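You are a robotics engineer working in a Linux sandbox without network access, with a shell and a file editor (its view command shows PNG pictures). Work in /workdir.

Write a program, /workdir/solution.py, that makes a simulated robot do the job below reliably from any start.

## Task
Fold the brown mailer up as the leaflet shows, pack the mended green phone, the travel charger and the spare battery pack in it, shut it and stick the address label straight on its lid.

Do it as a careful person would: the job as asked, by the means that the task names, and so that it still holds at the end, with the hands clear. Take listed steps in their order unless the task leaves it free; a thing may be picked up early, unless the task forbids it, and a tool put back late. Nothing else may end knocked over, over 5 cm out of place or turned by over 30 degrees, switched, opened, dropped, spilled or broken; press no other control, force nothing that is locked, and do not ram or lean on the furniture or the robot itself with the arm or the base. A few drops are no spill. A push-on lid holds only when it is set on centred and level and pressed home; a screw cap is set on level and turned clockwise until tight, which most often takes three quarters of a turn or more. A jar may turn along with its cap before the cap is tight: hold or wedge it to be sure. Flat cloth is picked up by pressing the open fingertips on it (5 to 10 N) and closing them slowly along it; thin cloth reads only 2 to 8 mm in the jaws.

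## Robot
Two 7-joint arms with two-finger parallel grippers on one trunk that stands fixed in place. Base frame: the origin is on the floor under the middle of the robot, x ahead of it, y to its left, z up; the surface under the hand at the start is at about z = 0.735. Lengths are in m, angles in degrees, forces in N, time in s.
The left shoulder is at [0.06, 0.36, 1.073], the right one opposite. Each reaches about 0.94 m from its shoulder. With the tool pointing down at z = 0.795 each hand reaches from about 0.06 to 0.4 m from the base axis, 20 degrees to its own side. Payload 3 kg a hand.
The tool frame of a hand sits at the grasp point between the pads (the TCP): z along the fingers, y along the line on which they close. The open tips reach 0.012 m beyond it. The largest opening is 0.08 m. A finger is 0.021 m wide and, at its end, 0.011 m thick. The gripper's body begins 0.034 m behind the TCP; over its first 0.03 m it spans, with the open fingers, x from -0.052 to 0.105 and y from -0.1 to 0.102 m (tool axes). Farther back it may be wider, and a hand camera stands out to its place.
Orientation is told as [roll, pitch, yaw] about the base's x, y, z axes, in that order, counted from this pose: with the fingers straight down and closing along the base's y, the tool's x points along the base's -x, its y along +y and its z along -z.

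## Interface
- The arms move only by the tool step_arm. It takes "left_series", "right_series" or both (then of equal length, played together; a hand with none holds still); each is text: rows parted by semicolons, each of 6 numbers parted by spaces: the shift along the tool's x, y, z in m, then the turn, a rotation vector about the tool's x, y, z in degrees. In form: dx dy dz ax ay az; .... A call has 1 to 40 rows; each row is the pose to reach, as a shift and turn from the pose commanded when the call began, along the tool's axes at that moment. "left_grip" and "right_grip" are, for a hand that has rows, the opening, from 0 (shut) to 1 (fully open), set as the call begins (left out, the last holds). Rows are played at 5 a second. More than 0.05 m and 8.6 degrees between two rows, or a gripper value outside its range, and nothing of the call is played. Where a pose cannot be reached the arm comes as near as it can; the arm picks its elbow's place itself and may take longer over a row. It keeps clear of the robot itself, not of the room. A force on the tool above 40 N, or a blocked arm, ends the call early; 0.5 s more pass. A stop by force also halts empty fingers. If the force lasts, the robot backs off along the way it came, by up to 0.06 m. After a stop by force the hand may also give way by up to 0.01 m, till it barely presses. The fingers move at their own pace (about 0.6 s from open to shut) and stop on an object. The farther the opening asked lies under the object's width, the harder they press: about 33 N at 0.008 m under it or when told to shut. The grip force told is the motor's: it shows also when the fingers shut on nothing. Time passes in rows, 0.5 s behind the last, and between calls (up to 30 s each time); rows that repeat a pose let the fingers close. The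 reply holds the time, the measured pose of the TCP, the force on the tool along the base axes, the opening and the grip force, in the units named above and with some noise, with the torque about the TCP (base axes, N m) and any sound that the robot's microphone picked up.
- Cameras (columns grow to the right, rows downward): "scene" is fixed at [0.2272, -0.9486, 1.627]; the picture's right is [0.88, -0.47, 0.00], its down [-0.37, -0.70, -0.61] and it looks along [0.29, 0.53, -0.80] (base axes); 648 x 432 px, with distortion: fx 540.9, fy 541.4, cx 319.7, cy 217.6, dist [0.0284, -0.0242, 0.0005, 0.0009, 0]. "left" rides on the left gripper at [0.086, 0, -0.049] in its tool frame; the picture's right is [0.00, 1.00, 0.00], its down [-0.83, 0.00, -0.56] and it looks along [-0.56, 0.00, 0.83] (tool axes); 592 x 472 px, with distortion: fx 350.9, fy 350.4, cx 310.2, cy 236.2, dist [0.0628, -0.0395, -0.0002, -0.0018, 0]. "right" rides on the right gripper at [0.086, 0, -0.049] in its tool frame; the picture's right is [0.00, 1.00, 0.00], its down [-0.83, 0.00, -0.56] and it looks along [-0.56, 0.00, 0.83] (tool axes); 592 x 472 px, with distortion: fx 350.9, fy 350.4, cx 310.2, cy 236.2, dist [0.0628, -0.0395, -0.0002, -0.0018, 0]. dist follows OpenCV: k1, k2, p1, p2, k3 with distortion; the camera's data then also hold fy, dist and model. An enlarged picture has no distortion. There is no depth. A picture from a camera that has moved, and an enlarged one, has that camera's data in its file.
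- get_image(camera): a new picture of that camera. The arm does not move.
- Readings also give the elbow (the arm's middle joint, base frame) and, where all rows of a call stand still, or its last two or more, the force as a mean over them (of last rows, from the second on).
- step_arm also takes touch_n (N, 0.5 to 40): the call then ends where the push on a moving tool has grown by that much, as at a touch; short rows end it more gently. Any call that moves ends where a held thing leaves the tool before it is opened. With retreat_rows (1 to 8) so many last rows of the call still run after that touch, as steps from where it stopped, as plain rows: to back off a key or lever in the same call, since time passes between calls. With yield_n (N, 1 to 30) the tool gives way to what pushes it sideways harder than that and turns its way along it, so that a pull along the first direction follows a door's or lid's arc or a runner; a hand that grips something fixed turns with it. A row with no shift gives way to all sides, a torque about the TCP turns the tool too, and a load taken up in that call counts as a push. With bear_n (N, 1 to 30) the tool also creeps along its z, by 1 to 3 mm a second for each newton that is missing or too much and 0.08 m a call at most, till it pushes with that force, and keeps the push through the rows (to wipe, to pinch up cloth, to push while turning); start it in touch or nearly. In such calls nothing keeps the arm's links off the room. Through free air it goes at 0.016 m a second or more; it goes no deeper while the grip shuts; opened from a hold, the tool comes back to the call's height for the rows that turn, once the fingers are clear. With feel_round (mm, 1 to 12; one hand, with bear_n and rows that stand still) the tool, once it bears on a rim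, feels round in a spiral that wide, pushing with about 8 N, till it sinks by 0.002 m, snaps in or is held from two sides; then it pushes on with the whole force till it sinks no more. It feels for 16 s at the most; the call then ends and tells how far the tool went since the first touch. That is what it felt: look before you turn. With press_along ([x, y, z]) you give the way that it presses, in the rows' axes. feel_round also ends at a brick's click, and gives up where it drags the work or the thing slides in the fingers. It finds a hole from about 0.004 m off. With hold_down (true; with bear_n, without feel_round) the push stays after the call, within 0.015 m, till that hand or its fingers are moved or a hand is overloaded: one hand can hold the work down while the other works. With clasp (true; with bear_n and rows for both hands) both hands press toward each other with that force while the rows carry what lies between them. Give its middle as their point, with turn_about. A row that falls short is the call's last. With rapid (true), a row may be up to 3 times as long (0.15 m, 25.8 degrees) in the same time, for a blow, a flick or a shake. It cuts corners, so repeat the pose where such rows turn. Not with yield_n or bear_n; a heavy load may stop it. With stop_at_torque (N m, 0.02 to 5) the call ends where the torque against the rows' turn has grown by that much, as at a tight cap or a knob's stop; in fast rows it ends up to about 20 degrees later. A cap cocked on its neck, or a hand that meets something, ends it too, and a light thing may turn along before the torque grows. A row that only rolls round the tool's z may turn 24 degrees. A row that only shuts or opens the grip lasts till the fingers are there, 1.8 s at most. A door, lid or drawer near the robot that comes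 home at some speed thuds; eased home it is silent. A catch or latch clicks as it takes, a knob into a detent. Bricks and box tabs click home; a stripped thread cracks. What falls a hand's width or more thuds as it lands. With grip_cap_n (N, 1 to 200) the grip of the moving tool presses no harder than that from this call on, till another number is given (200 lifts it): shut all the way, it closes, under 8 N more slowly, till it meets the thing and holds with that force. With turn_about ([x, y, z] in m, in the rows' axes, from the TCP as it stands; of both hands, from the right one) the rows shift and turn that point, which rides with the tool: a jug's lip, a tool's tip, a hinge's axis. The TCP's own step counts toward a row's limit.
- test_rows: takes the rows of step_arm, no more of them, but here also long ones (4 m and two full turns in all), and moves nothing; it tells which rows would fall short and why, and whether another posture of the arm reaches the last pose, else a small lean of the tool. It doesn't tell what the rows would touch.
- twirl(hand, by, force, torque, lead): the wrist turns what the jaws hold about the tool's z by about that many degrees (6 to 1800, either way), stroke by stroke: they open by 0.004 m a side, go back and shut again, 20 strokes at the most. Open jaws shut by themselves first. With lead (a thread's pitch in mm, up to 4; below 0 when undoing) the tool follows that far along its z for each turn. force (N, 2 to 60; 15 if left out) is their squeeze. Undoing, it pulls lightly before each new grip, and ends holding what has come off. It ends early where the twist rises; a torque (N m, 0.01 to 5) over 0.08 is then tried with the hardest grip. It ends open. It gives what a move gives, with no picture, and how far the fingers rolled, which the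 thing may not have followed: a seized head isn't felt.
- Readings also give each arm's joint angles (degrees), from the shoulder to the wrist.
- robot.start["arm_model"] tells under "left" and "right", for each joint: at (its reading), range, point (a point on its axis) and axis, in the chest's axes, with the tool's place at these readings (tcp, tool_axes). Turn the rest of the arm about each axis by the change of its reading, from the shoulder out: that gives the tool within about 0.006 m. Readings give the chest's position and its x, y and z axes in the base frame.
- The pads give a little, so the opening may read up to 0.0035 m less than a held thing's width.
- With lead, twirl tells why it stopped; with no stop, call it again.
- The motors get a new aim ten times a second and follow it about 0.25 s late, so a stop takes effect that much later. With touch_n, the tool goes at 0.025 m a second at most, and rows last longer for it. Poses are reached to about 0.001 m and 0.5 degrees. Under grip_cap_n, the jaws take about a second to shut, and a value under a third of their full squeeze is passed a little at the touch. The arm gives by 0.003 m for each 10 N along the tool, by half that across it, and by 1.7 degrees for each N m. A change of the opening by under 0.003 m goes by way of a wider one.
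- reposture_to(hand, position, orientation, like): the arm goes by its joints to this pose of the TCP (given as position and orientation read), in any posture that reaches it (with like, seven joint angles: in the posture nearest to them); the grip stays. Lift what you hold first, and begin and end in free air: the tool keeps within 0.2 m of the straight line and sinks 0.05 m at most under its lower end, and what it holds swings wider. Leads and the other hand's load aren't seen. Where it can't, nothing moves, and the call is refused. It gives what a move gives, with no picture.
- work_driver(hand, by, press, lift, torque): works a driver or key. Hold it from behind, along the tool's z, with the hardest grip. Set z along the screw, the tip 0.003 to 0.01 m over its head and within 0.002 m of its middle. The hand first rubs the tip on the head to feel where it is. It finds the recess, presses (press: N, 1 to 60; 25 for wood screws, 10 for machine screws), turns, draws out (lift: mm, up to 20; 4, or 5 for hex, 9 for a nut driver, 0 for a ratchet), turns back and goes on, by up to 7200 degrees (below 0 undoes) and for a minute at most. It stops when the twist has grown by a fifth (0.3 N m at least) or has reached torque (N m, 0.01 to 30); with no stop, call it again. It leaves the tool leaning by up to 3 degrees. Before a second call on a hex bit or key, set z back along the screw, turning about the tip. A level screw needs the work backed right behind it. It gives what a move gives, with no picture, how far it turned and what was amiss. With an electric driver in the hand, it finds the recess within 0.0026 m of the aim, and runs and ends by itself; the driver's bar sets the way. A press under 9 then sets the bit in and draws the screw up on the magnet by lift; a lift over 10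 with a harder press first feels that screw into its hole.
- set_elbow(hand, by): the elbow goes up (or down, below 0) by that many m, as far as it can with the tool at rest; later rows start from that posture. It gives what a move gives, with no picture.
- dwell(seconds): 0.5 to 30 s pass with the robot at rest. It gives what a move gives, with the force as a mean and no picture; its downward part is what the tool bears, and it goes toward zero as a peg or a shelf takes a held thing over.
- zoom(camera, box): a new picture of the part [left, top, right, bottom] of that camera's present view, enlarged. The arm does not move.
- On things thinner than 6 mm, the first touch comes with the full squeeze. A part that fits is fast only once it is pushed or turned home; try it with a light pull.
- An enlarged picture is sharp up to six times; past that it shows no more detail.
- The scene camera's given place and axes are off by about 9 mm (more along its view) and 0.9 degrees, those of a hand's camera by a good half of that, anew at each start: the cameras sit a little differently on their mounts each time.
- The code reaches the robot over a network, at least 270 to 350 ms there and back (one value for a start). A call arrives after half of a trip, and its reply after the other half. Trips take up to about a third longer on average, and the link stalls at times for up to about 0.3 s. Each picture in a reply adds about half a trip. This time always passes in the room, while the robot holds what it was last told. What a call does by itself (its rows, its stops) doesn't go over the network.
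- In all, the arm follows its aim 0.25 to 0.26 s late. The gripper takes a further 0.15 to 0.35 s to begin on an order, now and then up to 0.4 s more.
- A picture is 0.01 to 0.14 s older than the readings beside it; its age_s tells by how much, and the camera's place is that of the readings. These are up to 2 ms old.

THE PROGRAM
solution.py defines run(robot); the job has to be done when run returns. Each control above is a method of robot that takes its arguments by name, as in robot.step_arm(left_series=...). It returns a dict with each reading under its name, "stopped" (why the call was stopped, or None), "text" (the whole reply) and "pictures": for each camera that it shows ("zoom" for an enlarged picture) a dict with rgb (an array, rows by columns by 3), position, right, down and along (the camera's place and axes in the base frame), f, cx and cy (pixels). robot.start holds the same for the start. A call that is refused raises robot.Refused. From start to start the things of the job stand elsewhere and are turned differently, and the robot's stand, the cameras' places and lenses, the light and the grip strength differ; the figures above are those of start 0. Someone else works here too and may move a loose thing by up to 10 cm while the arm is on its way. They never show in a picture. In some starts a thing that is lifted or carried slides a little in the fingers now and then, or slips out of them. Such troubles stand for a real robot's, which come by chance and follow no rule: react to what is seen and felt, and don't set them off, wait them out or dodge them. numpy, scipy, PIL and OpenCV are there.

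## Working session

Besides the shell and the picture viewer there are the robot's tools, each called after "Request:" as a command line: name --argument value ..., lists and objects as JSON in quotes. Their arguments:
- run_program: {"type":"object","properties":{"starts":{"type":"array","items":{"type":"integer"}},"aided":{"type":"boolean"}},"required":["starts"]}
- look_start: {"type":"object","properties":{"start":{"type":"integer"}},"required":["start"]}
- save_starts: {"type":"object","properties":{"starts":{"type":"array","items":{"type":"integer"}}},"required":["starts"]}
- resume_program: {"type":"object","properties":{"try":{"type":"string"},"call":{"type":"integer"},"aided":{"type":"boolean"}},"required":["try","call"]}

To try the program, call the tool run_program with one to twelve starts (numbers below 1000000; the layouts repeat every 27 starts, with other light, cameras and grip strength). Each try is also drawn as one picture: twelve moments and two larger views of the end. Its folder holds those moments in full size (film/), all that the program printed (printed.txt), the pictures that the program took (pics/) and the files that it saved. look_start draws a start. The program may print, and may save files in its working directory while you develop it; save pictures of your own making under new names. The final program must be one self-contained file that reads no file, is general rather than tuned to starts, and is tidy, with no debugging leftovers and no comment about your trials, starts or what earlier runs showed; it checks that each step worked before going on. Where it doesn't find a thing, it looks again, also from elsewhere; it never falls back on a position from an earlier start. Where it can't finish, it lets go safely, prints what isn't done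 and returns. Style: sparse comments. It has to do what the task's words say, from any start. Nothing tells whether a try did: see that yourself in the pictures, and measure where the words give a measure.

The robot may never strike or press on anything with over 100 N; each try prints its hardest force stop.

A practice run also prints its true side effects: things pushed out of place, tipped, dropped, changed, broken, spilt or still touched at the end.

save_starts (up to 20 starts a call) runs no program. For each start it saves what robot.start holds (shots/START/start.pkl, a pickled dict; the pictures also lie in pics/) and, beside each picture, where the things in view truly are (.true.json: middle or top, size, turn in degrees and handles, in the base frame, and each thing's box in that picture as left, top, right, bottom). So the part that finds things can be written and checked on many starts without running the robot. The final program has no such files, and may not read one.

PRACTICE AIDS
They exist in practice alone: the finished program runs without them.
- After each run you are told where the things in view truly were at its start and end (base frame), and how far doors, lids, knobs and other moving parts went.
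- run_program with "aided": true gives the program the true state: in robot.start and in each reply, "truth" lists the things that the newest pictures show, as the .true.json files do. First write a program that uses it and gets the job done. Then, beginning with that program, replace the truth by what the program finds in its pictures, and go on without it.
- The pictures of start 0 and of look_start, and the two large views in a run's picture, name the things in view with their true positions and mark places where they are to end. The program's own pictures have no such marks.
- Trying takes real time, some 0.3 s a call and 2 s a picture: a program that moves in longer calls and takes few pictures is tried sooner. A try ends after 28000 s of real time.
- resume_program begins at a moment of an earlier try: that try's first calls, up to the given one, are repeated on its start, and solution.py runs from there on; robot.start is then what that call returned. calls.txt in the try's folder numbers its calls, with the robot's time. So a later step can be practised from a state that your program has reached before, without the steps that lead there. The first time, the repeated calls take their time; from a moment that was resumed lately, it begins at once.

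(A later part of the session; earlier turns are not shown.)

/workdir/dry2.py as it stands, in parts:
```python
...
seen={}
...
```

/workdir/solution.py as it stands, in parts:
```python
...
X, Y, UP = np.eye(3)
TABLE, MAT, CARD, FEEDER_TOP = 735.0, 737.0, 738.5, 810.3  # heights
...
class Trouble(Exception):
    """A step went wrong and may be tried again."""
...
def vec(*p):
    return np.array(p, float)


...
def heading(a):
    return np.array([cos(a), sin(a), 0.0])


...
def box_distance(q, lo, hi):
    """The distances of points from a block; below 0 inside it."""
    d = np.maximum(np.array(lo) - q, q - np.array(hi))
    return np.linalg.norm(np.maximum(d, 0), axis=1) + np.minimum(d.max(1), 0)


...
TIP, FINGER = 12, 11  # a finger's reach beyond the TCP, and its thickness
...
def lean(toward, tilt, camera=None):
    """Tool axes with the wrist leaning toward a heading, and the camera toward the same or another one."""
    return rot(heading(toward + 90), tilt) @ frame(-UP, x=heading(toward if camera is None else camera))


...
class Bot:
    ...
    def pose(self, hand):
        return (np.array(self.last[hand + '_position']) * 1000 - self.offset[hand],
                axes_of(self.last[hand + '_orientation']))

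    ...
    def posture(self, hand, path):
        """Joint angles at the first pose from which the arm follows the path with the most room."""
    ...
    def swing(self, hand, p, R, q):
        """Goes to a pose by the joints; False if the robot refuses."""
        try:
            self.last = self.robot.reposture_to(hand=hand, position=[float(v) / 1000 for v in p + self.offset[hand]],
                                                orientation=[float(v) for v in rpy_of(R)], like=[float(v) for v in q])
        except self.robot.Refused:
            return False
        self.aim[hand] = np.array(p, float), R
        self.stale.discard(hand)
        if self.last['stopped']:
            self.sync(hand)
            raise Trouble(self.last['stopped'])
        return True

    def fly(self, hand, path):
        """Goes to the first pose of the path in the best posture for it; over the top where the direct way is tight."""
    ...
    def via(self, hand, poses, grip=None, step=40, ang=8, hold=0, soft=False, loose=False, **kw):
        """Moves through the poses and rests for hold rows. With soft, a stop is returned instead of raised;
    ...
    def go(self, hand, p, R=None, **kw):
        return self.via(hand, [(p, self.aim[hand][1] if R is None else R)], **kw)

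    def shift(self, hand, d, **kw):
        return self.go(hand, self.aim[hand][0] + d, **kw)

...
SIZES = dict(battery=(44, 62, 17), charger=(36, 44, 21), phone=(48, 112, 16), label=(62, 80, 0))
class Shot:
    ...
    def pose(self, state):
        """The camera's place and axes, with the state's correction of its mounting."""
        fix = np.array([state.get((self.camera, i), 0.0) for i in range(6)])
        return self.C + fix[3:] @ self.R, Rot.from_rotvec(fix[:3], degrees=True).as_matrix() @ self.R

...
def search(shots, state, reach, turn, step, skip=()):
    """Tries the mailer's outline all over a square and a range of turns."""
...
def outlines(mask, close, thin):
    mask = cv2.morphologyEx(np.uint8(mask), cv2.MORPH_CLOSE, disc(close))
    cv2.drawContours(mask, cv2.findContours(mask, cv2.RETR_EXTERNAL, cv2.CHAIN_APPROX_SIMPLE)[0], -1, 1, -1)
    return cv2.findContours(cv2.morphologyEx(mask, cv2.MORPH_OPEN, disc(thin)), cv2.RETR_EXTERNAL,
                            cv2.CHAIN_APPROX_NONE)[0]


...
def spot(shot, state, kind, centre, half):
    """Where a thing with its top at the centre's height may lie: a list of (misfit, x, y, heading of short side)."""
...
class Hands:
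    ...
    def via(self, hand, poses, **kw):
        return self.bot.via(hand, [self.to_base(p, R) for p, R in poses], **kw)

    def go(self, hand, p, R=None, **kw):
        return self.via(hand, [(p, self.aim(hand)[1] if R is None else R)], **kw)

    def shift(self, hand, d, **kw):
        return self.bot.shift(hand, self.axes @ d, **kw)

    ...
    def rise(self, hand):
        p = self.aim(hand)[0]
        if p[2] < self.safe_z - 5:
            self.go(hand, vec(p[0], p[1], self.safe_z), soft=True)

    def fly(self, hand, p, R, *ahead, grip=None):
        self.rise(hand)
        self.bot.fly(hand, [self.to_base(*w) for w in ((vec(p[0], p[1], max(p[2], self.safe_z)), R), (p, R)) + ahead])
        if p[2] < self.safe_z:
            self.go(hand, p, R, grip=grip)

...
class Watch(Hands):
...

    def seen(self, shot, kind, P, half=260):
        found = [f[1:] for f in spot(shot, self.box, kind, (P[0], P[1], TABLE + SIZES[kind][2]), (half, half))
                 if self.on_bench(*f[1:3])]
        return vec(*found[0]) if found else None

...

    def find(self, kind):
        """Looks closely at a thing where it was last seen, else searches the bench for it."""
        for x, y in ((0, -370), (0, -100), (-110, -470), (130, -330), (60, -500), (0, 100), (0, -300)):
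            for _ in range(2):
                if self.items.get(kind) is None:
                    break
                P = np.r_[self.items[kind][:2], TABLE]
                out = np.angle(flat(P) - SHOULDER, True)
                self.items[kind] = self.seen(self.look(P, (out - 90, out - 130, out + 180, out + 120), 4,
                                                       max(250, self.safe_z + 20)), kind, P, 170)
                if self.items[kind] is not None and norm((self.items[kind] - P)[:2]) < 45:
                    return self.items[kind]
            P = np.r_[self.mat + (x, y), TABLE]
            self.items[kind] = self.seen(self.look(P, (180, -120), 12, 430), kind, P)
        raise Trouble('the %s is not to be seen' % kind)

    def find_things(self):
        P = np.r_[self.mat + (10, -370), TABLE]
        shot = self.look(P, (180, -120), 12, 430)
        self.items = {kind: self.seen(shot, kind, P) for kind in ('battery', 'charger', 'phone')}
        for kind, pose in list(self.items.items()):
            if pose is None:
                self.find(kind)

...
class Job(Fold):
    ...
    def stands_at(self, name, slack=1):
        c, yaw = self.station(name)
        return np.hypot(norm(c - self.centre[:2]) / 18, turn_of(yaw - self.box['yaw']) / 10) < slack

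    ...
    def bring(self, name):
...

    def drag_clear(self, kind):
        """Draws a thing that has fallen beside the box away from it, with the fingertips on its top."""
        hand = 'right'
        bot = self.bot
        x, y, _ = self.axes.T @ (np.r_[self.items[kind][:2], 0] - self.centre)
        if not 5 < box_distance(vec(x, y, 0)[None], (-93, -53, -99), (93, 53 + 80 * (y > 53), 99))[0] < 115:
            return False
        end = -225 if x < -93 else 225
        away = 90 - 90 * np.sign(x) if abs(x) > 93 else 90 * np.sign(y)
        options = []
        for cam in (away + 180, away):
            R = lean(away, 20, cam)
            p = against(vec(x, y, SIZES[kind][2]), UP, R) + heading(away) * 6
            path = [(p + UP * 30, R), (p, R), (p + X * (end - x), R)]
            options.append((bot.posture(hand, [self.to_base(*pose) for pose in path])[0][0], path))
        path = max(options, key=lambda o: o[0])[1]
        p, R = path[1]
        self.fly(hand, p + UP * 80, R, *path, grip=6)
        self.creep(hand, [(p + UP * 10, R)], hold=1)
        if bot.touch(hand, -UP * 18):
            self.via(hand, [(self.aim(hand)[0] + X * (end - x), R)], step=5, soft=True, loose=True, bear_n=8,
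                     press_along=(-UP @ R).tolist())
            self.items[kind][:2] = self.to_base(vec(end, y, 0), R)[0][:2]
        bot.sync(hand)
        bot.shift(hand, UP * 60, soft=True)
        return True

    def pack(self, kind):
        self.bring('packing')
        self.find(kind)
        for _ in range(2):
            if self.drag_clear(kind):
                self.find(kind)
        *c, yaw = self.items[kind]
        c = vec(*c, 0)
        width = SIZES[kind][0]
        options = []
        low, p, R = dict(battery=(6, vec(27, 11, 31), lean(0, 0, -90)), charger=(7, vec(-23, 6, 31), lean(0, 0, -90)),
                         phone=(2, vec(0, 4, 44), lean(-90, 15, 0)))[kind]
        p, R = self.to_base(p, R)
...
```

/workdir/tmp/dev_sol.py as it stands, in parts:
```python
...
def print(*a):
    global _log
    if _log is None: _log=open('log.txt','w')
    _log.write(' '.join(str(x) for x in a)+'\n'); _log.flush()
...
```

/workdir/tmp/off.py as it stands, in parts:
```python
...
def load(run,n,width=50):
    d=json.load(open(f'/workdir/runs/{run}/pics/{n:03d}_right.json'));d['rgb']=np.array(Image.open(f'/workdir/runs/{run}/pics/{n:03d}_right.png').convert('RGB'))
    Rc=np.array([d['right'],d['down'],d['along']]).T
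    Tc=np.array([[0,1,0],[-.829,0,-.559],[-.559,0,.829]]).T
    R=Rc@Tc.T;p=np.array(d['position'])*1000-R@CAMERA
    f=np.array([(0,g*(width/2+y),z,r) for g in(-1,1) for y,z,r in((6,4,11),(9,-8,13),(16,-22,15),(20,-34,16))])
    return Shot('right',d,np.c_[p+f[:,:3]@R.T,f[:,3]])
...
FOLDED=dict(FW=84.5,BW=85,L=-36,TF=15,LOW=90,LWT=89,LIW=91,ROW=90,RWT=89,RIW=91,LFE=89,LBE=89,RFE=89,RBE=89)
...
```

View /workdir/tmp/s68.png

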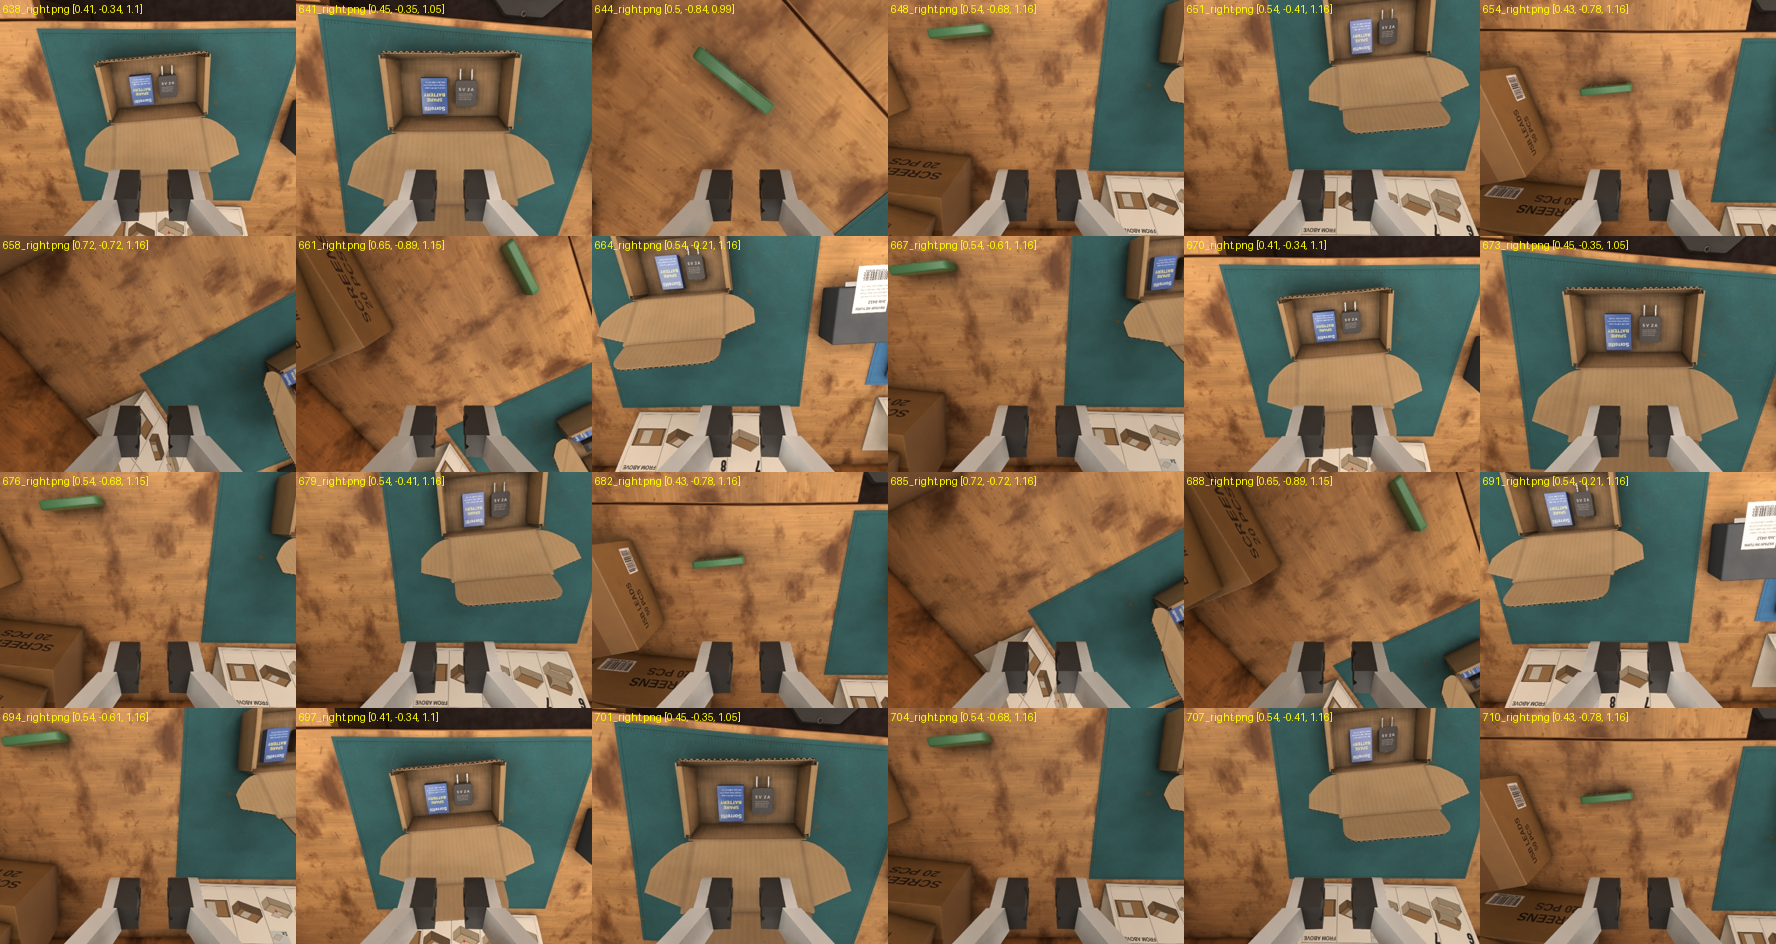

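View /workdir/tmp/s66.png

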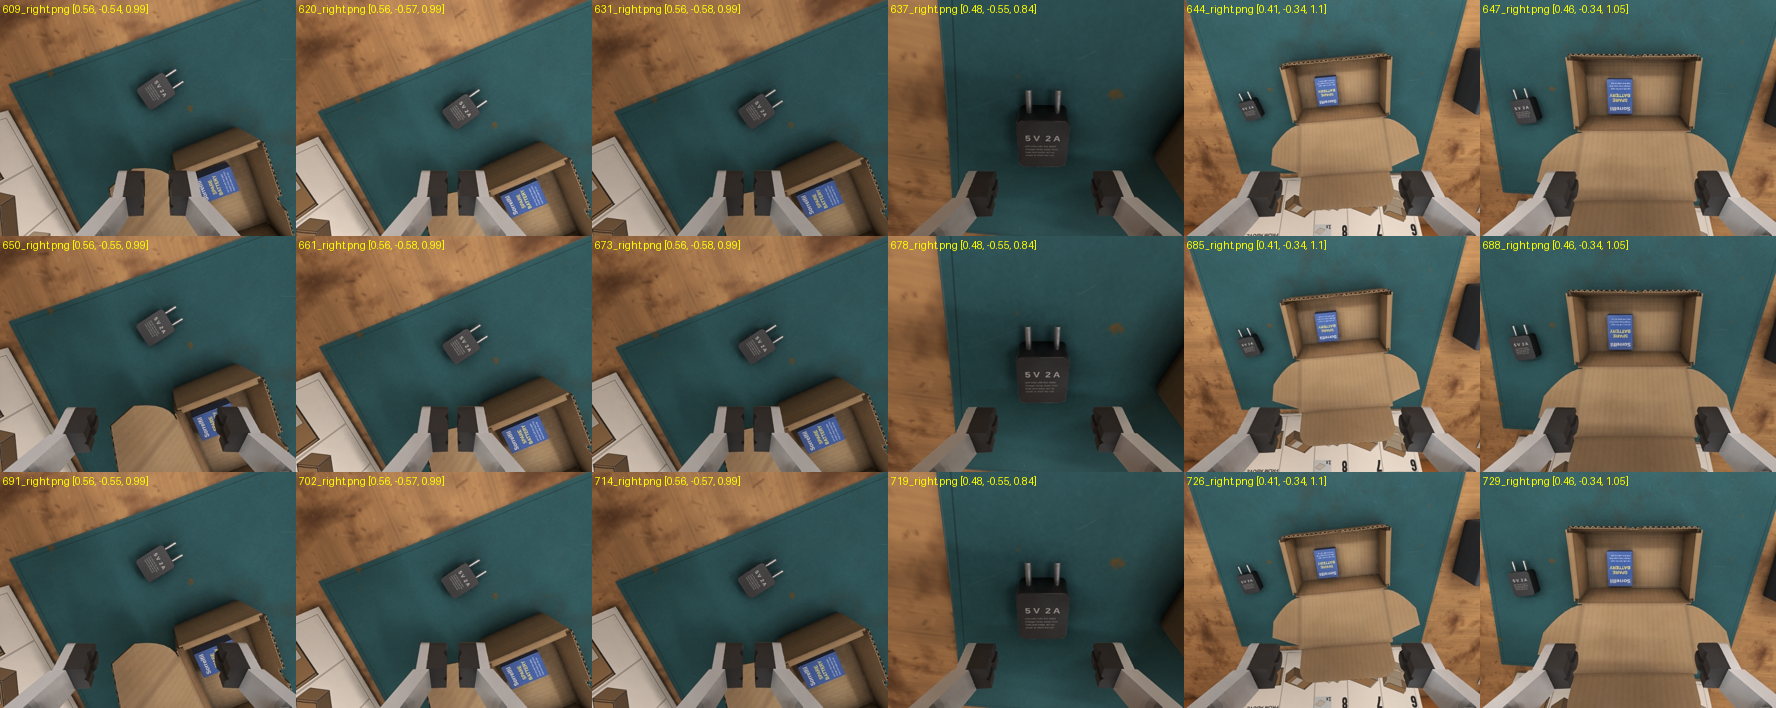

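```bash
cd /workdir; grep -n "^SIZES" -A1 solution.py; for f in coloured thing_mask outlines spot lean against drop; do awk "/^def $f\(/{p=1;print;next} /^(def|class) /{p=0} p" solution.py; done; sed -n 925,1057p solution.py; sed -n 1878,1898p solution.py; sed -n 1979,1988p solution.py; sed -n 2061,2066p solution.py; sed -n 2122,2154p solution.py; cat tmp/off.py; cat dry2.py
```

```text
531:SIZES = dict(battery=(44, 62, 17), charger=(36, 44, 21), phone=(48, 112, 16), label=(62, 80, 0))
532-
def coloured(kind, rgb, state):
    """Where a picture has the colour of that thing; the card's colour serves as white balance."""
    r, g, b = np.moveaxis(rgb * np.float32(vec(0.76, 0.63, 0.47) / state['card']), -1, 0)
    total = r + g + b + 0.03
    warm = (r - b) / total
    green = (g - (r + b) / 2) / total
    if kind == 'mat':
        return (warm < -0.1) & ((g - b) / total > -0.06) & ((g - b) / total < 0.05)
    if kind == 'phone':
        return (g > r * 1.06) & ((g - b) / total > 0.055)
    if kind == 'battery':
        return (warm < -0.05) & ((b - g) / total > 0.055)
    if kind == 'label':
        return (b > 0.6) & (warm < 0.09)
    return (warm > -0.085) & (warm < 0.07) & (np.abs(green) < 0.035) & (total < 1.75)


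def thing_mask(shot, state, kind, G):
    rgb, seen = shot.top_view(G, state)
    others = np.uint8(~seen)
    if kind == 'charger':
        for other in ('phone', 'battery'):
            for c in outlines(coloured(other, rgb, state), 7, 9):
                cv2.fillConvexPoly(others, cv2.convexHull(c), 1)
    return coloured(kind, rgb, state) & (others == 0)


def outlines(mask, close, thin):
    mask = cv2.morphologyEx(np.uint8(mask), cv2.MORPH_CLOSE, disc(close))
    cv2.drawContours(mask, cv2.findContours(mask, cv2.RETR_EXTERNAL, cv2.CHAIN_APPROX_SIMPLE)[0], -1, 1, -1)
    return cv2.findContours(cv2.morphologyEx(mask, cv2.MORPH_OPEN, disc(thin)), cv2.RETR_EXTERNAL,
                            cv2.CHAIN_APPROX_NONE)[0]


def spot(shot, state, kind, centre, half):
    """Where a thing with its top at the centre's height may lie: a list of (misfit, x, y, heading of short side)."""
    G = grid(centre, half, 1)
    mask = thing_mask(shot, state, kind, G)
    found = []
    *size, high = SIZES[kind]
    C = shot.pose(state)[0]
    for c in outlines(mask, 9 if kind == 'battery' else 5, 15):
        if not 0.6 < cv2.contourArea(c) / np.prod(size) < 2:
            continue
        pts = c[:, 0, ::-1] + G[0, 0, :2]
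        turns = np.arange(0, 90, 0.5)
        first = turns[np.argmin([np.ptp(np.percentile(pts @ Rz(a)[:2, :2], [4, 96], axis=0), axis=0).prod()
                                 for a in turns])]
        fits = []
        for yaw in (first, first - 90):
            M = Rz(yaw)[:2, :2]
            lo, hi = np.percentile(pts @ M, [4, 96], axis=0) + [[-0.5], [0.5]]
            eye = C[:2] @ M
            flank = (np.clip(eye, lo, hi) - eye) * high / (C[2] - centre[2])
            extra = hi - lo - size
            seen_flank = np.clip(extra, 0, np.abs(flank))
            fits.append((np.abs(extra - seen_flank).sum() + np.prod(hi - lo) / cv2.contourArea(c) * 30 - 30,
                         *M @ ((lo + hi) / 2 + np.sign(flank) * seen_flank / 2), yaw))
        found.append(min(fits))
    return sorted(f for f in found if f[0] < 14)


def lean(toward, tilt, camera=None):
    """Tool axes with the wrist leaning toward a heading, and the camera toward the same or another one."""
    return rot(heading(toward + 90), tilt) @ frame(-UP, x=heading(toward if camera is None else camera))


def against(P, n, R, width=0):
    """The TCP at which a fingertip touches the point P of a face whose outward normal is n."""
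    q = np.tanh(6 * R.T @ n)
    return P - R @ [-9 * q[0], -(width / 2 + 10) * q[1], TIP]


def drop(R, width=0):
    """How far the fingers reach below the TCP."""
    return TIP * -R[2, 2] + 9 * abs(R[2, 0]) + (width / 2 + 10) * abs(R[2, 1])


        if self.mat is None:
            return (high - r).min()
        leaflet = np.maximum((self.mat[0] + 225 - P[:, 0]) * cos(25) + high * sin(25), high - 275)
        feeder = np.maximum(self.mat[1] + 255 - P[:, 1], high - 85)
        box = np.maximum(np.linalg.norm((P - self.centre)[:, :2], axis=1) - 150, high - self.safe_z + 75)
        return (np.min([leaflet, feeder, box, high - 25], axis=0) - r).min()

    def cramped(self):
        """From 0 to 1, how far the label feeder stands into the space that both arms reach."""
        return np.interp(self.mat[1], [-450, -425], [1, 0])

    def to_base(self, p, R):
        return self.centre + self.axes @ p, self.axes @ R

    def at(self, hand):
        return self.axes.T @ (self.bot.pose(hand)[0] - self.centre)

    def aim(self, hand):
        return self.axes.T @ (self.bot.aim[hand][0] - self.centre), self.axes.T @ self.bot.aim[hand][1]

    def force(self, hand):
        return self.axes.T @ self.bot.force(hand)

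    def via(self, hand, poses, **kw):
        return self.bot.via(hand, [self.to_base(p, R) for p, R in poses], **kw)

    def go(self, hand, p, R=None, **kw):
        return self.via(hand, [(p, self.aim(hand)[1] if R is None else R)], **kw)

    def shift(self, hand, d, **kw):
        return self.bot.shift(hand, self.axes @ d, **kw)

    def touch(self, hand, d, *a):
        return self.bot.touch(hand, self.axes @ d, *a)

    def rise(self, hand):
        p = self.aim(hand)[0]
        if p[2] < self.safe_z - 5:
            self.go(hand, vec(p[0], p[1], self.safe_z), soft=True)

    def fly(self, hand, p, R, *ahead, grip=None):
        self.rise(hand)
        self.bot.fly(hand, [self.to_base(*w) for w in ((vec(p[0], p[1], max(p[2], self.safe_z)), R), (p, R)) + ahead])
        if p[2] < self.safe_z:
            self.go(hand, p, R, grip=grip)

    def creep(self, hand, poses, **kw):
        """A slow move through what should be free air."""
        if self.via(hand, poses, step=8, touch_n=6, **kw):
            raise Trouble('a finger met something')

    def level(self, hand, z, tol=0.5):
        """Brings the TCP to a height over the mailer's base."""
        for _ in range(3):
            d = z - self.at(hand)[2]
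            if abs(d) < tol or (d < 0 and self.force(hand)[2] > 4):
                break
            self.shift(hand, UP * d * 0.8, hold=2, step=2)

    def hold(self, hand, p, R, grip=70):
        """Holds the mailer down at p, without dragging it sideways."""
        bot = self.bot
        p = vec(*p) + UP * (drop(R, grip) + 9)
        self.go(hand, p + UP * min(60, self.aim(hand)[0][2] - p[2]), R, grip=grip, hold=1)
        self.creep(hand, [(p, R)], hold=1)
        if not bot.touch(hand, -UP * 18):
            raise Trouble('nothing under the fingers')
        bot.bear(hand, 24)
        bot.bear(hand, 30, bot.force(hand) * [1, 1, 0] / 2.4)

    def let_go(self, hand, up=15):
        bot = self.bot
        bot.holder = None
        bot.sync(hand)
        bot.shift(hand, UP * (up + 22), step=14)
        bot.sync(hand)

    def unbrace(self):
        if self.braced is not None:
            self.let_go('left', 0)
            self.go('left', self.way_out)
            self.braced = None

    def park_left(self):
        self.unbrace()
        self.rise('left')
        if self.bot.pose('left')[0][1] < 200:
            self.bot.fly('left', [(vec(430, 250, 1030), TOOL_DOWN)])

    def park_right(self):
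        self.rise('right')
        self.bot.fly('right', [(vec(480, -600, 1050), TOOL_DOWN)])

    def retreat(self):
        """Lets go and draws both hands clear; the one that holds the mailer down goes last."""
        bot = self.bot
        for hand in sorted(('right', 'left'), key=lambda hand: hand == bot.holder):
            bot.sync(hand)
            if hand == bot.holder:
                self.braced = None
                self.let_go(hand)
                self.rise(hand)
            elif self.at(hand)[2] < self.safe_z - 5:
                bot.shift(hand, 0, grip=min(80, bot.width(hand) + 14), hold=3, soft=True, grip_cap_n=200)
                bot.shift(hand, -bot.aim[hand][1][:, 2] * 50, step=12, soft=True, loose=True)
                bot.shift(hand, UP * (self.safe_z - self.at(hand)[2]), soft=True, loose=True)
        self.park_left()


class Watch(Hands):
    """Finds things with the hands' cameras."""

    def snap(self, camera='right'):
        bot = self.bot
        bot.robot.dwell(seconds=0.5)
        arms = np.vstack([shadow(bot.chain[hand], bot.joints(hand), bot.width(hand)) for hand in HANDS])
        return Shot(camera, bot.robot.get_image(camera=camera)['pictures'][camera], arms)

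    def look(self, P, headings, off, far):
        """A picture of P from the first of the headings that the right arm reaches well."""
        bot = self.bot
        self.rise('right')
        options = []
        for more in (0, 12, 24):
            for a in headings:
                pose = view(P, a, off + more, far)
                options.append((bot.posture('right', [pose])[0][0], pose))
                if options[-1][0] > 3:
                    bot.fly('right', [pose])
                    return self.snap()
        bot.fly('right', [max(options, key=lambda o: o[0])[1]])
        return self.snap()

    def station(self, name):
        """Where the mailer has to stand for a step, so that both arms reach it, clear of the leaflet and the feeder."""
        x, y = self.mat
        cramped = self.cramped()
        if name == 'front':
            y = np.clip(y + 45, -380, -245)
            return vec(min(np.clip(x - 110, 420, 570), 115 + np.sqrt(805 ** 2 - (365 - y) ** 2)), y), 185
        if name == 'back':
            x = min(x - 42, 635)
            return (vec(x, np.clip(y + 90, -275 + max(0, x - 560) * 0.45, -235)) - vec(6, 45) * cramped,
                    np.interp(x, [500, 630], [172, 152]) - 20 * cramped)
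        if name == 'left side':
            return vec(np.clip(x + 30, 495, 545) - 28 * cramped, np.clip(y - 55, -485, -360)), 78 + 4 * cramped
        if name == 'right side':
            return vec(np.clip(x + 45, 535, 600), -395) - vec(15, 25) * cramped, -80
        return vec(max(510, x - 150), -340), -85

    def stands_at(self, name, slack=1):
        c, yaw = self.station(name)
        return np.hypot(norm(c - self.centre[:2]) / 18, turn_of(yaw - self.box['yaw']) / 10) < slack

    def bring(self, name):
        for _ in range(4):
            if self.stands_at(name, 0.8):
                return
            self.park_left()
            self.turn_box(*self.station(name))
            self.inspect()
        if not self.stands_at(name, 2):
            raise Trouble('the mailer would not follow')

    def open_lid(self):
        self.brace(1)
        self.unsure = dict(L=(-70, 10))
        self.bend_lid_back()
        self.park_left()
        self.check()
    def close_lid(self):
        if self.angle('BW', 'L') > 125:
            raise GiveUp('the lid does not go home')
        self.bring('packing')
        if self.angle('L') < -24:
            self.push_phone()
            self.check()
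        self.unsure = dict(L=(-60, 105), LLW=(-20, 120), RLW=(-20, 120))
        try:
            self.fold_wings()
        finally:
            self.safe_z = 270
        self.shut_lid()
        self.safe_z = 150
        self.park_left()
        self.box.update(L=94, TF=85, LLW=103, RLW=94)
        self.unsure = dict(L=(60, 100))
        self.check()

    def stick_label(self):
        for _ in range(3):
            far = min(-275, self.mat[1] + 120) - self.centre[1]
            if far > 15:
                self.push_box(min(far, 110))
                self.inspect()
        self.find_label()
        self.park_right()
        self.take_label(*self.label)
        self.lay_label()
        self.park_left()
        self.press_label()
        self.inspect()

import json,glob,os,sys,time,numpy as np
from PIL import Image
exec(open(os.environ.get('SRC','/workdir/tmp/new.py')).read())
def load(run,n,width=50):
    d=json.load(open(f'/workdir/runs/{run}/pics/{n:03d}_right.json'));d['rgb']=np.array(Image.open(f'/workdir/runs/{run}/pics/{n:03d}_right.png').convert('RGB'))
    Rc=np.array([d['right'],d['down'],d['along']]).T
    Tc=np.array([[0,1,0],[-.829,0,-.559],[-.559,0,.829]]).T
    R=Rc@Tc.T;p=np.array(d['position'])*1000-R@CAMERA
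    f=np.array([(0,g*(width/2+y),z,r) for g in(-1,1) for y,z,r in((6,4,11),(9,-8,13),(16,-22,15),(20,-34,16))])
    return Shot('right',d,np.c_[p+f[:,:3]@R.T,f[:,3]])
def nums(run): return sorted(int(os.path.basename(f)[:3]) for f in glob.glob(f'/workdir/runs/{run}/pics/*_right.png'))
def show(b): return None if b is None else {k:round(float(v),1) for k,v in b.items() if k in('x','y','yaw','FW','BW','L','TF','LLW','RLW')}
FOLDED=dict(FW=84.5,BW=85,L=-36,TF=15,LOW=90,LWT=89,LIW=91,ROW=90,RWT=89,RIW=91,LFE=89,LBE=89,RFE=89,RBE=89)
def card_of(run):
    s=load(run,nums(run)[1],80);r=s.rgb.reshape(-1,3);return r
"""kinematic dry run of solution.py: python3 dry.py START"""
import sys,pickle,json,os,numpy as np
os.chdir('/workdir/tmp')
G={};exec(open(os.environ['SRC']).read(),G);CALLS=[]
if 'axes_of' in G:
    import time; G.update(rpy2R=G['axes_of'],R2rpy=G['rpy_of'],box_dist=G['box_distance'],time=time,NAMES=dict(phone='mended green phone',charger='travel charger',battery='spare battery pack',label='address label'))
    G['Job'].c=property(lambda s:s.centre);G['Job'].step=0;G['Job'].force=lambda s,h:s.F(h)
K=int(os.environ.get('K',0));S=int(sys.argv[1]);st=pickle.load(open('/workdir/shots/%d/start.pkl'%S,'rb'))
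t=json.load(open('/workdir/shots/%d/pics/000_scene.true.json'%S));st['truth']=t if isinstance(t,list) else t['things']
class Mock:
    class Refused(Exception): pass
    def __init__(s):
        s.start=st;s.F=[0,0,0];s._n=1;s.t=0;s.ch={h:G['Chain'](st['arm_model'][h],np.array(st['chest position'])) for h in G['HANDS']}
        s.q={h:np.array(st[h+'_joint angles']) for h in s.ch};s.w={h:.08 for h in s.ch}
        s.p={h:(np.array(st[h+'_position'])*1000,G['rpy2R'](st[h+'_orientation'])) for h in s.ch};s.ming=999
    def reply(s,text='',stopped=None):
        s._n+=1;r={'time':s.t,'text':text,'stopped':stopped}
        for h in s.ch: r.update({h+'_position':s.p[h][0]/1000,h+'_orientation':G['R2rpy'](s.p[h][1]),h+'_force':s.F,h+'_torque':[0,0,0],h+'_gripper_width':max(s.w[h],.002),h+'_gripper_force':0,h+'_joint angles':s.q[h]})
        return r
    def step_arm(s,**k):
        CALLS.append(k)
        rows={h:[np.array(r.split(),float) for r in k[h+'_series'].split(';')] for h in s.ch if h+'_series' in k};p0=dict(s.p);txt='';stop=None
        n=len(list(rows.values())[0]);assert n<=40
        if k.get('touch_n',9)<3: n=max(1,n*2//3);stop='touch';txt='as much as was asked'
        for h in rows:
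            if h+'_grip' in k: s.w[h]=k[h+'_grip']*.08;assert 0<=s.w[h]<=.08
        bad=0;g=999
        for i in range(n):
            for h,v in rows.items():
                new=(p0[h][0]+p0[h][1]@v[i][:3]*1000,p0[h][1]@G['Rot'].from_rotvec(v[i][3:],degrees=True).as_matrix())
                d=G['rotvec'](s.p[h][1].T@new[1])
                assert G['norm'](new[0]-s.p[h][0])<=50.01 and G['norm'](d)<=(8.6 if G['norm'](d[:2])>.01 else 24),'row too long'
                s.p[h]=new;s.q[h],e=s.ch[h].ik(*new,s.q[h],n=12);bad=max(bad,e)
            for h in rows: s.check(h,*s.p[h],s.q[h])
            a,b=[s.ch[h].balls(s.q[h]) for h in s.ch];D=np.linalg.norm(a[:,None,:3]-b[None,:,:3],axis=2)-a[:,None,3]-b[None,:,3]
            if D.min()<g: g=D.min();ij=np.unravel_index(D.argmin(),D.shape);pair=(int(ij[0]),int(ij[1]))
        s.ming=min(s.ming,g)
        if (bad>2 or g<25) and getattr(JOB[0],'step',0)>=K: print('!! step',JOB[0].step,'call',s._n+1,list(rows),'ik %.0f gap %.0f'%(bad,g),*[s.q[h].round().astype(int) for h in rows],*(pair if g<25 else ()))
        s.t+=n*.2+1;return s.reply(txt,stop)
    def reposture_to(s,hand,position,orientation,like=None):
        CALLS.append(dict(p=position,o=orientation,l=like))
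        for q in np.linspace(s.q[hand],like,14): s.check(hand,*s.ch[hand].fk(q)[:2],q)
        s.q[hand]=np.array(like);s.p[hand]=(np.array(position)*1000,G['rpy2R'](orientation));s.t+=3;return s.reply()
    worst={};cl={};low=[];rooms={}
    def check(s,h,p,R,q=None):
        j=JOB[0];j.step=STEP[0]
        if q is not None and j.mat is not None:
            B=s.ch[h].balls(q);P,r=B[:,:3],B[:,3];hi=P[:,2]-735
            s.low+=[(j.step,*b) for b in np.vstack([B,np.r_[p,14]]) if b[2]-b[3]<762]
            d=np.maximum(np.maximum((j.mat[0]+228-P[:,0])*.906+hi*.423,hi-270),np.abs(P[:,1]-j.mat[1])-200)-r;k=(j.step,h[0],'leaf');s.rooms[k]=min(s.rooms.get(k,99),d.min())
            if j.label:
                d=G['box_dist'](P-j.label[0],(-17,-59,-75),(103,59,0))-r;d=np.minimum(d,G['box_dist'](P-j.label[0],(-42,-27,-1),(0,27,1))-r+999*(j.step==13));k=(j.step,h[0],'feed');s.rooms[k]=min(s.rooms.get(k,99),d.min())
        if not os.environ.get('N'): return
        if not JOB or getattr(JOB[0],'step',0)<K or JOB[0].c is None or getattr(JOB[0],'carrying',0): return
        j=JOB[0];key=repr(sorted(j.A.items()))
        if key not in s.cl:
            def ok(k): return k is None or (j.A.get(k,0) is not None and ok(G['PANELS'][k][0]))
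            s.cl[key]={k:v for k,v in G['panel_cloud']({k:v or 0 for k,v in j.A.items()},6).items() if ok(k)}
        p,R=j.M.T@(p-j.c),j.M.T@R
        if p[2]>330: return
        for k,v in s.cl[key].items():
            f,b,c=G['hand_dist'](p,R,s.w[h]*1000,v)
            if np.abs(v[:,2]).max()<1: f=9
            arm=99
            if q is not None and np.abs(v[:,2]).max()>100:
                B=s.ch[h].balls(q)[len(G['HAND_BALLS']):];arm=(np.linalg.norm((v@j.M.T+j.c)[:,None]-B[None,:,:3],axis=2)-B[:,3]).min()
            if np.abs(v[:,2]).max()<1: c+=3
            for nm,x,lim in(('finger',f,0),('body',b,5),('cam',c,7),('arm',arm,15)):
                kk=(s._n+1,h,k,nm)
                if x<lim and x<s.worst.get(kk,(99,))[0]: s.worst[kk]=(x,p)
    def dwell(s,seconds): s.t+=seconds;return s.reply()
    def get_image(s,camera,box=None):
        r=s.reply();r['pictures']={camera:st['pictures'][camera]};T=[dict(x) for x in st['truth']]
        names={x['name'] for x in T}
        for k in('front wall','back wall','lid','tuck flap'):
            if 'brown mailer '+k not in names and len(sys.argv)>2: T.append({'name':'brown mailer '+k,'now':0})
        for x in T:
            if 'now' in x and len(sys.argv)>2: x['now']=float(sys.argv[2])
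        r['truth']=T;return r
    zoom=get_image
MATS={0:(638,-360),1:(586,-310),2:(586,-310),3:(638,-310),4:(538,-410),5:(538,-360),6:(688,-310),7:(538,-310),8:(586,-360),9:(638,-310),10:(486,-310),11:(586,-310),12:(538,-360),13:(688,-310),14:(638,-310),15:(586,-360),16:(586,-360),17:(586,-360),18:(586,-360),19:(638,-360),20:(538,-310),21:(538,-360),22:(538,-460),23:(638,-310),24:(538,-310),25:(638,-310),26:(538,-360)}
J=G['Job'];T=pickle.load(open('/workdir/tmp/all.pkl','rb'))[S];vec=G['vec'];V=os.environ.get('V')
G['print']=print if 'axes_of' in G else lambda *a:(str(a[0]).startswith(('>> T','>> A','   detour')) or V and str(a[0]).startswith(('>>','   plan','>> LEFT'))) and print(m._n,*a)
J.F=lambda s,h:np.array([20.,20.,20.])*np.sign(s.at(h)+1e-3);J.rep=lambda s,*a,**k:{};J.tell=J.tell_item=lambda *a:None;J.snap=lambda *a:None;G['dump']=lambda s:None
G['Bot'].clicks=property(lambda s:1,lambda s,v:None);J.glance=lambda s:s.look(s.c+40*G['UP'],[s.box['yaw']+a for a in(0,30,-30,60)],32,340);J.labelled=lambda s:(s.look(s.c+60*G['UP'],[s.box['yaw']-a for a in(90,60,120)],5,260),1);G['Bot'].log=lambda *a:None
class W(float):
    def __sub__(a,b): return 0.
    def __lt__(a,b): return b==14

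G['Bot'].width=lambda s,h:W(max(2,s.last[h+'_gripper_width']*1000))
STEP=[0];_a=J.achieve
def ach(s,*a): STEP[0]+=1;s.step=STEP[0];_a(s,*a)
J.achieve=ach
JOB=[];_i=J.__init__
def init(s,r): _i(s,r);JOB.append(s)
J.__init__=init
def survey(s):
    t=T['brown mailer'];s.believe(dict(x=t['centre'][0]*1000,y=t['centre'][1]*1000,yaw=t['yaw']));s.mat=vec(*(eval(os.environ['MAT']) if 'MAT' in os.environ else MATS[S]));s.look(s.c,(180,),15,400)
def find_things(s): s.items={k:vec(*np.array(T[n]['centre'][:2])*1000,T[n]['yaw']) for k,n in G['NAMES'].items() if k!='label'}
def find_label(s):
    P=np.r_[s.mat+(-60,325),810];s.look(P,(215,240,180),20,280);s.label=vec(T['label feeder']['centre'][0]*1000-43+s.mat[0]-MATS[S][0],s.mat[1]+325,810.3),0
J.survey,J.find_things,J.find_label=survey,find_things,find_label;J.measure=J.still_there=lambda *a:True;G['refine']=lambda a,b,*c:b;G['support']=lambda *a:0;J.seen=lambda s,shot,kind,*a:s.items[kind];J.packed=lambda s,k:(s.look(s.c+20*G['UP'],[s.box['yaw']-a for a in(90,60,120)],10,300),1)
_plan=G['plan_push'];_push=J.push_blank;LAST=[]
G['plan_push']=lambda *a:(LAST.append(_plan(*a)),LAST[-1])[1]
def push(s):
    _push(s)
J.push_blank=push
_ct=J.carry_thing;MOVED=[]
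J.carry_thing=lambda s,k,path,*a:(MOVED.append((k,path[-1][0][:2].round())),_ct(s,k,path,*a))
J.follow_drag=lambda s:None
if 'LID' in os.environ:
    _f=J.flatten_wing;N=[0]
    def fw(s,side,tilt):
        _f(s,side,tilt);N[0]+=1
        if N[0]==2: s.believe(s.box|eval(os.environ['LID']));raise G['Trouble']('test')
    J.flatten_wing=fw
m=Mock();t0=G['time'].time()
try: G['run'](m)
except G['Trouble'] as e: print('FAILED',e)
seen={}
for k,v in m.worst.items(): seen.setdefault(k[1:],[]).append('#%d:%.0f'%(k[0],v[0]))
if os.environ.get('N'): [print('  near',*k,*v) for k,v in seen.items()]
pickle.dump(m.low,open('low%d.pkl'%S,'wb'))
print(S,'dry gap %.0f'%m.ming,m._n,'calls',round(m.t),'s cpu %.0f'%(G['time'].time()-t0),'pushes',len(LAST),*[(k[0],*map(int,p)) for k,p in MOVED[:-3]],'room',{k:int(v) for k,v in m.rooms.items() if v<25})

pickle.dump(CALLS,open(os.environ['OUT'],'wb'))
```

```bash
cd /workdir; cp solution.py tmp/new2.py; python3 - <<'E'
s=open('tmp/new2.py').read()
def rep(a,b):
    global s
    assert s.count(a)==1,a
    s=s.replace(a,b)
rep("def spot(shot, state, kind, centre, half):","def spot(shot, state, kind, centre, half, shape=None):")
rep("""    *size, high = SIZES[kind]
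    C = shot.pose(state)[0]
    for c in outlines(mask, 9 if kind == 'battery' else 5, 15):
        if not 0.6 < cv2.contourArea(c) / np.prod(size) < 2:
""","""    *size, high = shape or SIZES[kind]
    C = shot.pose(state)[0]
    thin, most = (15, 2) if size[0] > high else (9, 3.5)
    for c in outlines(mask, 9 if kind == 'battery' else 5, thin):
        if not 0.6 < cv2.contourArea(c) / np.prod(size) < most:
""")
rep("""    def seen(self, shot, kind, P, half=260):
        found = [f[1:] for f in spot(shot, self.box, kind, (P[0], P[1], TABLE + SIZES[kind][2]), (half, half))
""","""    def seen(self, shot, kind, shape, P, half=260):
        found = [f[1:] for f in spot(shot, self.box, kind, (P[0], P[1], TABLE + shape[2]), (half, half), shape)
""")
rep('''    def find(self, kind):
        """Looks closely''','''    def search(self, kind, shape):
        """Looks closely''')
rep("max(250, self.safe_z + 20)), kind, P, 170)","max(250, self.safe_z + 20)), kind, shape, P, 170)")
rep("""< 45:
                    return self.items[kind]
""","""< 45:
                    return True
""")
rep("""12, 430), kind, P)
        raise Trouble('the %s is not to be seen' % kind)
""",'''12, 430), kind, shape, P)
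        return False

    def topple(self, kind):
        """Tips a thing that stands on its long edge over, toward the middle of the bench."""
        hand = 'right'
        bot = self.bot
        x, y, yaw = self.items[kind]
        ahead = heading(yaw) * np.copysign(1, heading(yaw)[:2] @ (self.mat - (x, y + 420)))
        p = vec(x, y, TABLE + SIZES[kind][0] - 9 + TIP)
        way = [p - ahead * 40 + UP * (self.safe_z - 40), p - ahead * 40, p + ahead * 12, p + ahead * 12 + UP * 90]
        path = max(([(q, lean(0, 0, yaw + cam)) for q in way] for cam in (0, 90, 180, 270)),
                   key=lambda path: bot.posture(hand, path)[0][0])
        self.rise(hand)
        bot.fly(hand, path)
        bot.go(hand, way[1] + UP * 50, grip=0, hold=3)
        if bot.via(hand, path[1:3], step=6, touch_n=9):
            raise Trouble('a finger met something')
        bot.via(hand, path[3:])

    def find(self, kind):
        """Where a thing lies; one that stands on its edge is laid flat first."""
        if self.search(kind, SIZES[kind]):
            return self.items[kind]
        if self.search(kind, SIZES[kind][::-1]):
            self.topple(kind)
            if self.search(kind, SIZES[kind]):
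                return self.items[kind]
        raise Trouble('the %s is not to be seen' % kind)
''')
rep("self.seen(shot, kind, P) for kind","self.seen(shot, kind, SIZES[kind], P) for kind")
rep("""        return vec(max(510, x - 150), -340), -85
""","""        return vec(max(510, x - 150), np.clip(y + 110, -340, -270) if name == 'apart' else -340), -85
""")
rep('''    def drag_clear(self, kind):''','''    def beside_box(self, kind):
        """Where a thing lies, in the box's axes, if that is too near the box for the hand to take it."""
        x, y, _ = self.axes.T @ (np.r_[self.items[kind][:2], 0] - self.centre)
        if 5 < box_distance(vec(x, y, 0)[None], (-93, -53, -99), (93, 53 + 80 * (y > 53), 99))[0] < 115:
            return x, y
        return None

    def drag_clear(self, kind):''')
rep("""        x, y, _ = self.axes.T @ (np.r_[self.items[kind][:2], 0] - self.centre)
        if not 5 < box_distance(vec(x, y, 0)[None], (-93, -53, -99), (93, 53 + 80 * (y > 53), 99))[0] < 115:
            return False
        end =""","""        x, y = self.beside_box(kind)
        end =""")
rep("""        bot.shift(hand, UP * 60, soft=True)
        return True

    def pack(self, kind):
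        self.bring('packing')
        self.find(kind)
        for _ in range(2):
            if self.drag_clear(kind):
                self.find(kind)
""","""        bot.shift(hand, UP * 60, soft=True)

    def pack(self, kind):
        if not self.stands_at('apart', 0.8):
            self.bring('packing')
        self.find(kind)
        near = self.beside_box(kind)
        if near and near[0] > 93:
            self.bring('apart')
            self.find(kind)
        for _ in range(2):
            if self.beside_box(kind):
                self.drag_clear(kind)
                self.find(kind)
""")
open('tmp/new2.py','w').write(s)
E
python3 final/lint.py tmp/new2.py; grep -n "self.seen(\|spot(" tmp/new2.py
sed -e 's/^J.follow_drag=/_fd=J.find;DONE=[]\ndef fd(s,k):\n    if STEP[0]==10 and "A" not in DONE and "FORCE" in os.environ: DONE.append("A");s.items[k]=np.r_[s.to_base(vec(198,28,0),np.eye(3))[0][:2],101.];print("charger put near")\n    if STEP[0]==11 and "B" not in DONE and "FORCE" in os.environ: DONE.append("B");s.topple(k);print("toppled",s.centre.round())\n    return _fd(s,k)\nJ.find=fd\nJ.follow_drag=/' dry2.py > dry3.py
nproc
for s in 12 14 4; do (FORCE=1 OMP_NUM_THREADS=1 K=9 SRC=/workdir/tmp/new2.py OUT=f$s.pkl timeout 170 python3 dry3.py $s > tmp/f$s.txt 2>&1 &) ; done
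cat > tmp/t68.py <<'E'
import os;os.environ['SRC']='/workdir/tmp/new2.py'
exec(open('/workdir/tmp/off.py').read())
run='110_start68'
s=load(run,641,30);card=np.median(s.rgb[290:330,230:360].reshape(-1,3),0);print(card)
import inspect
st=dict(FOLDED,x=509,y=-342,yaw=-85,card=card)
for n in (644,648,654,661,667,658,651):
    s=load(run,n,30);C=s.pose(st)[0]
    P=(460,-860) if n==644 else (C[0]-90*(n!=661),C[1]);
    for k in ('phone','battery','charger'):
        sh=SIZES[k][::-1]
        print(n,k,np.round(spot(s,st,k,(*P,TABLE+sh[2]),(260,260),sh),1).tolist(),end='; ')
    print()
E
OMP_NUM_THREADS=1 python3 tmp/t68.py
```

```text
undefined top y
undefined top h
undefined top i
undefined top v
undefined top g
undefined top p
undefined top n
unused ['run']
[]
793:def spot(shot, state, kind, centre, half, shape=None):
1151:        found = [f[1:] for f in spot(shot, self.box, kind, (P[0], P[1], TABLE + shape[2]), (half, half), shape)
1176:                self.items[kind] = self.seen(self.look(P, (out - 90, out - 130, out + 180, out + 120), 4,
1181:            self.items[kind] = self.seen(self.look(P, (180, -120), 12, 430), kind, shape, P)
1214:        self.items = {kind: self.seen(shot, kind, SIZES[kind], P) for kind in ('battery', 'charger', 'phone')}
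1222:            found = spot(self.look(P, (215, 240, 180), 20, far), self.box, 'label', P, (170, 110))
1239:        for _, x, y, yaw in spot(shot, self.box, 'label', self.centre + UP * 61, (110, 110)):
2
[0.69723725 0.5407267  0.37087262]
644 phone [[8.1, 508.6, -852.2, 6.0]]; 644 battery []; 644 charger []; 
648 phone [[4.3, 504.6, -844.4, 5.5]]; 648 battery []; 648 charger []; 
654 phone [[7.2, 505.5, -846.3, 5.5]]; 654 battery []; 654 charger [[13.6, 351.9, -543.9, 0.0]]; 
661 phone [[10.4, 509.5, -854.2, 5.5]]; 661 battery []; 661 charger []; 
667 phone []; 667 battery []; 667 charger []; 
658 phone []; 658 battery []; 658 charger []; 
651 phone []; 651 battery []; 651 charger [[10.3, 503.7, -315.7, -85.0]]; 
```

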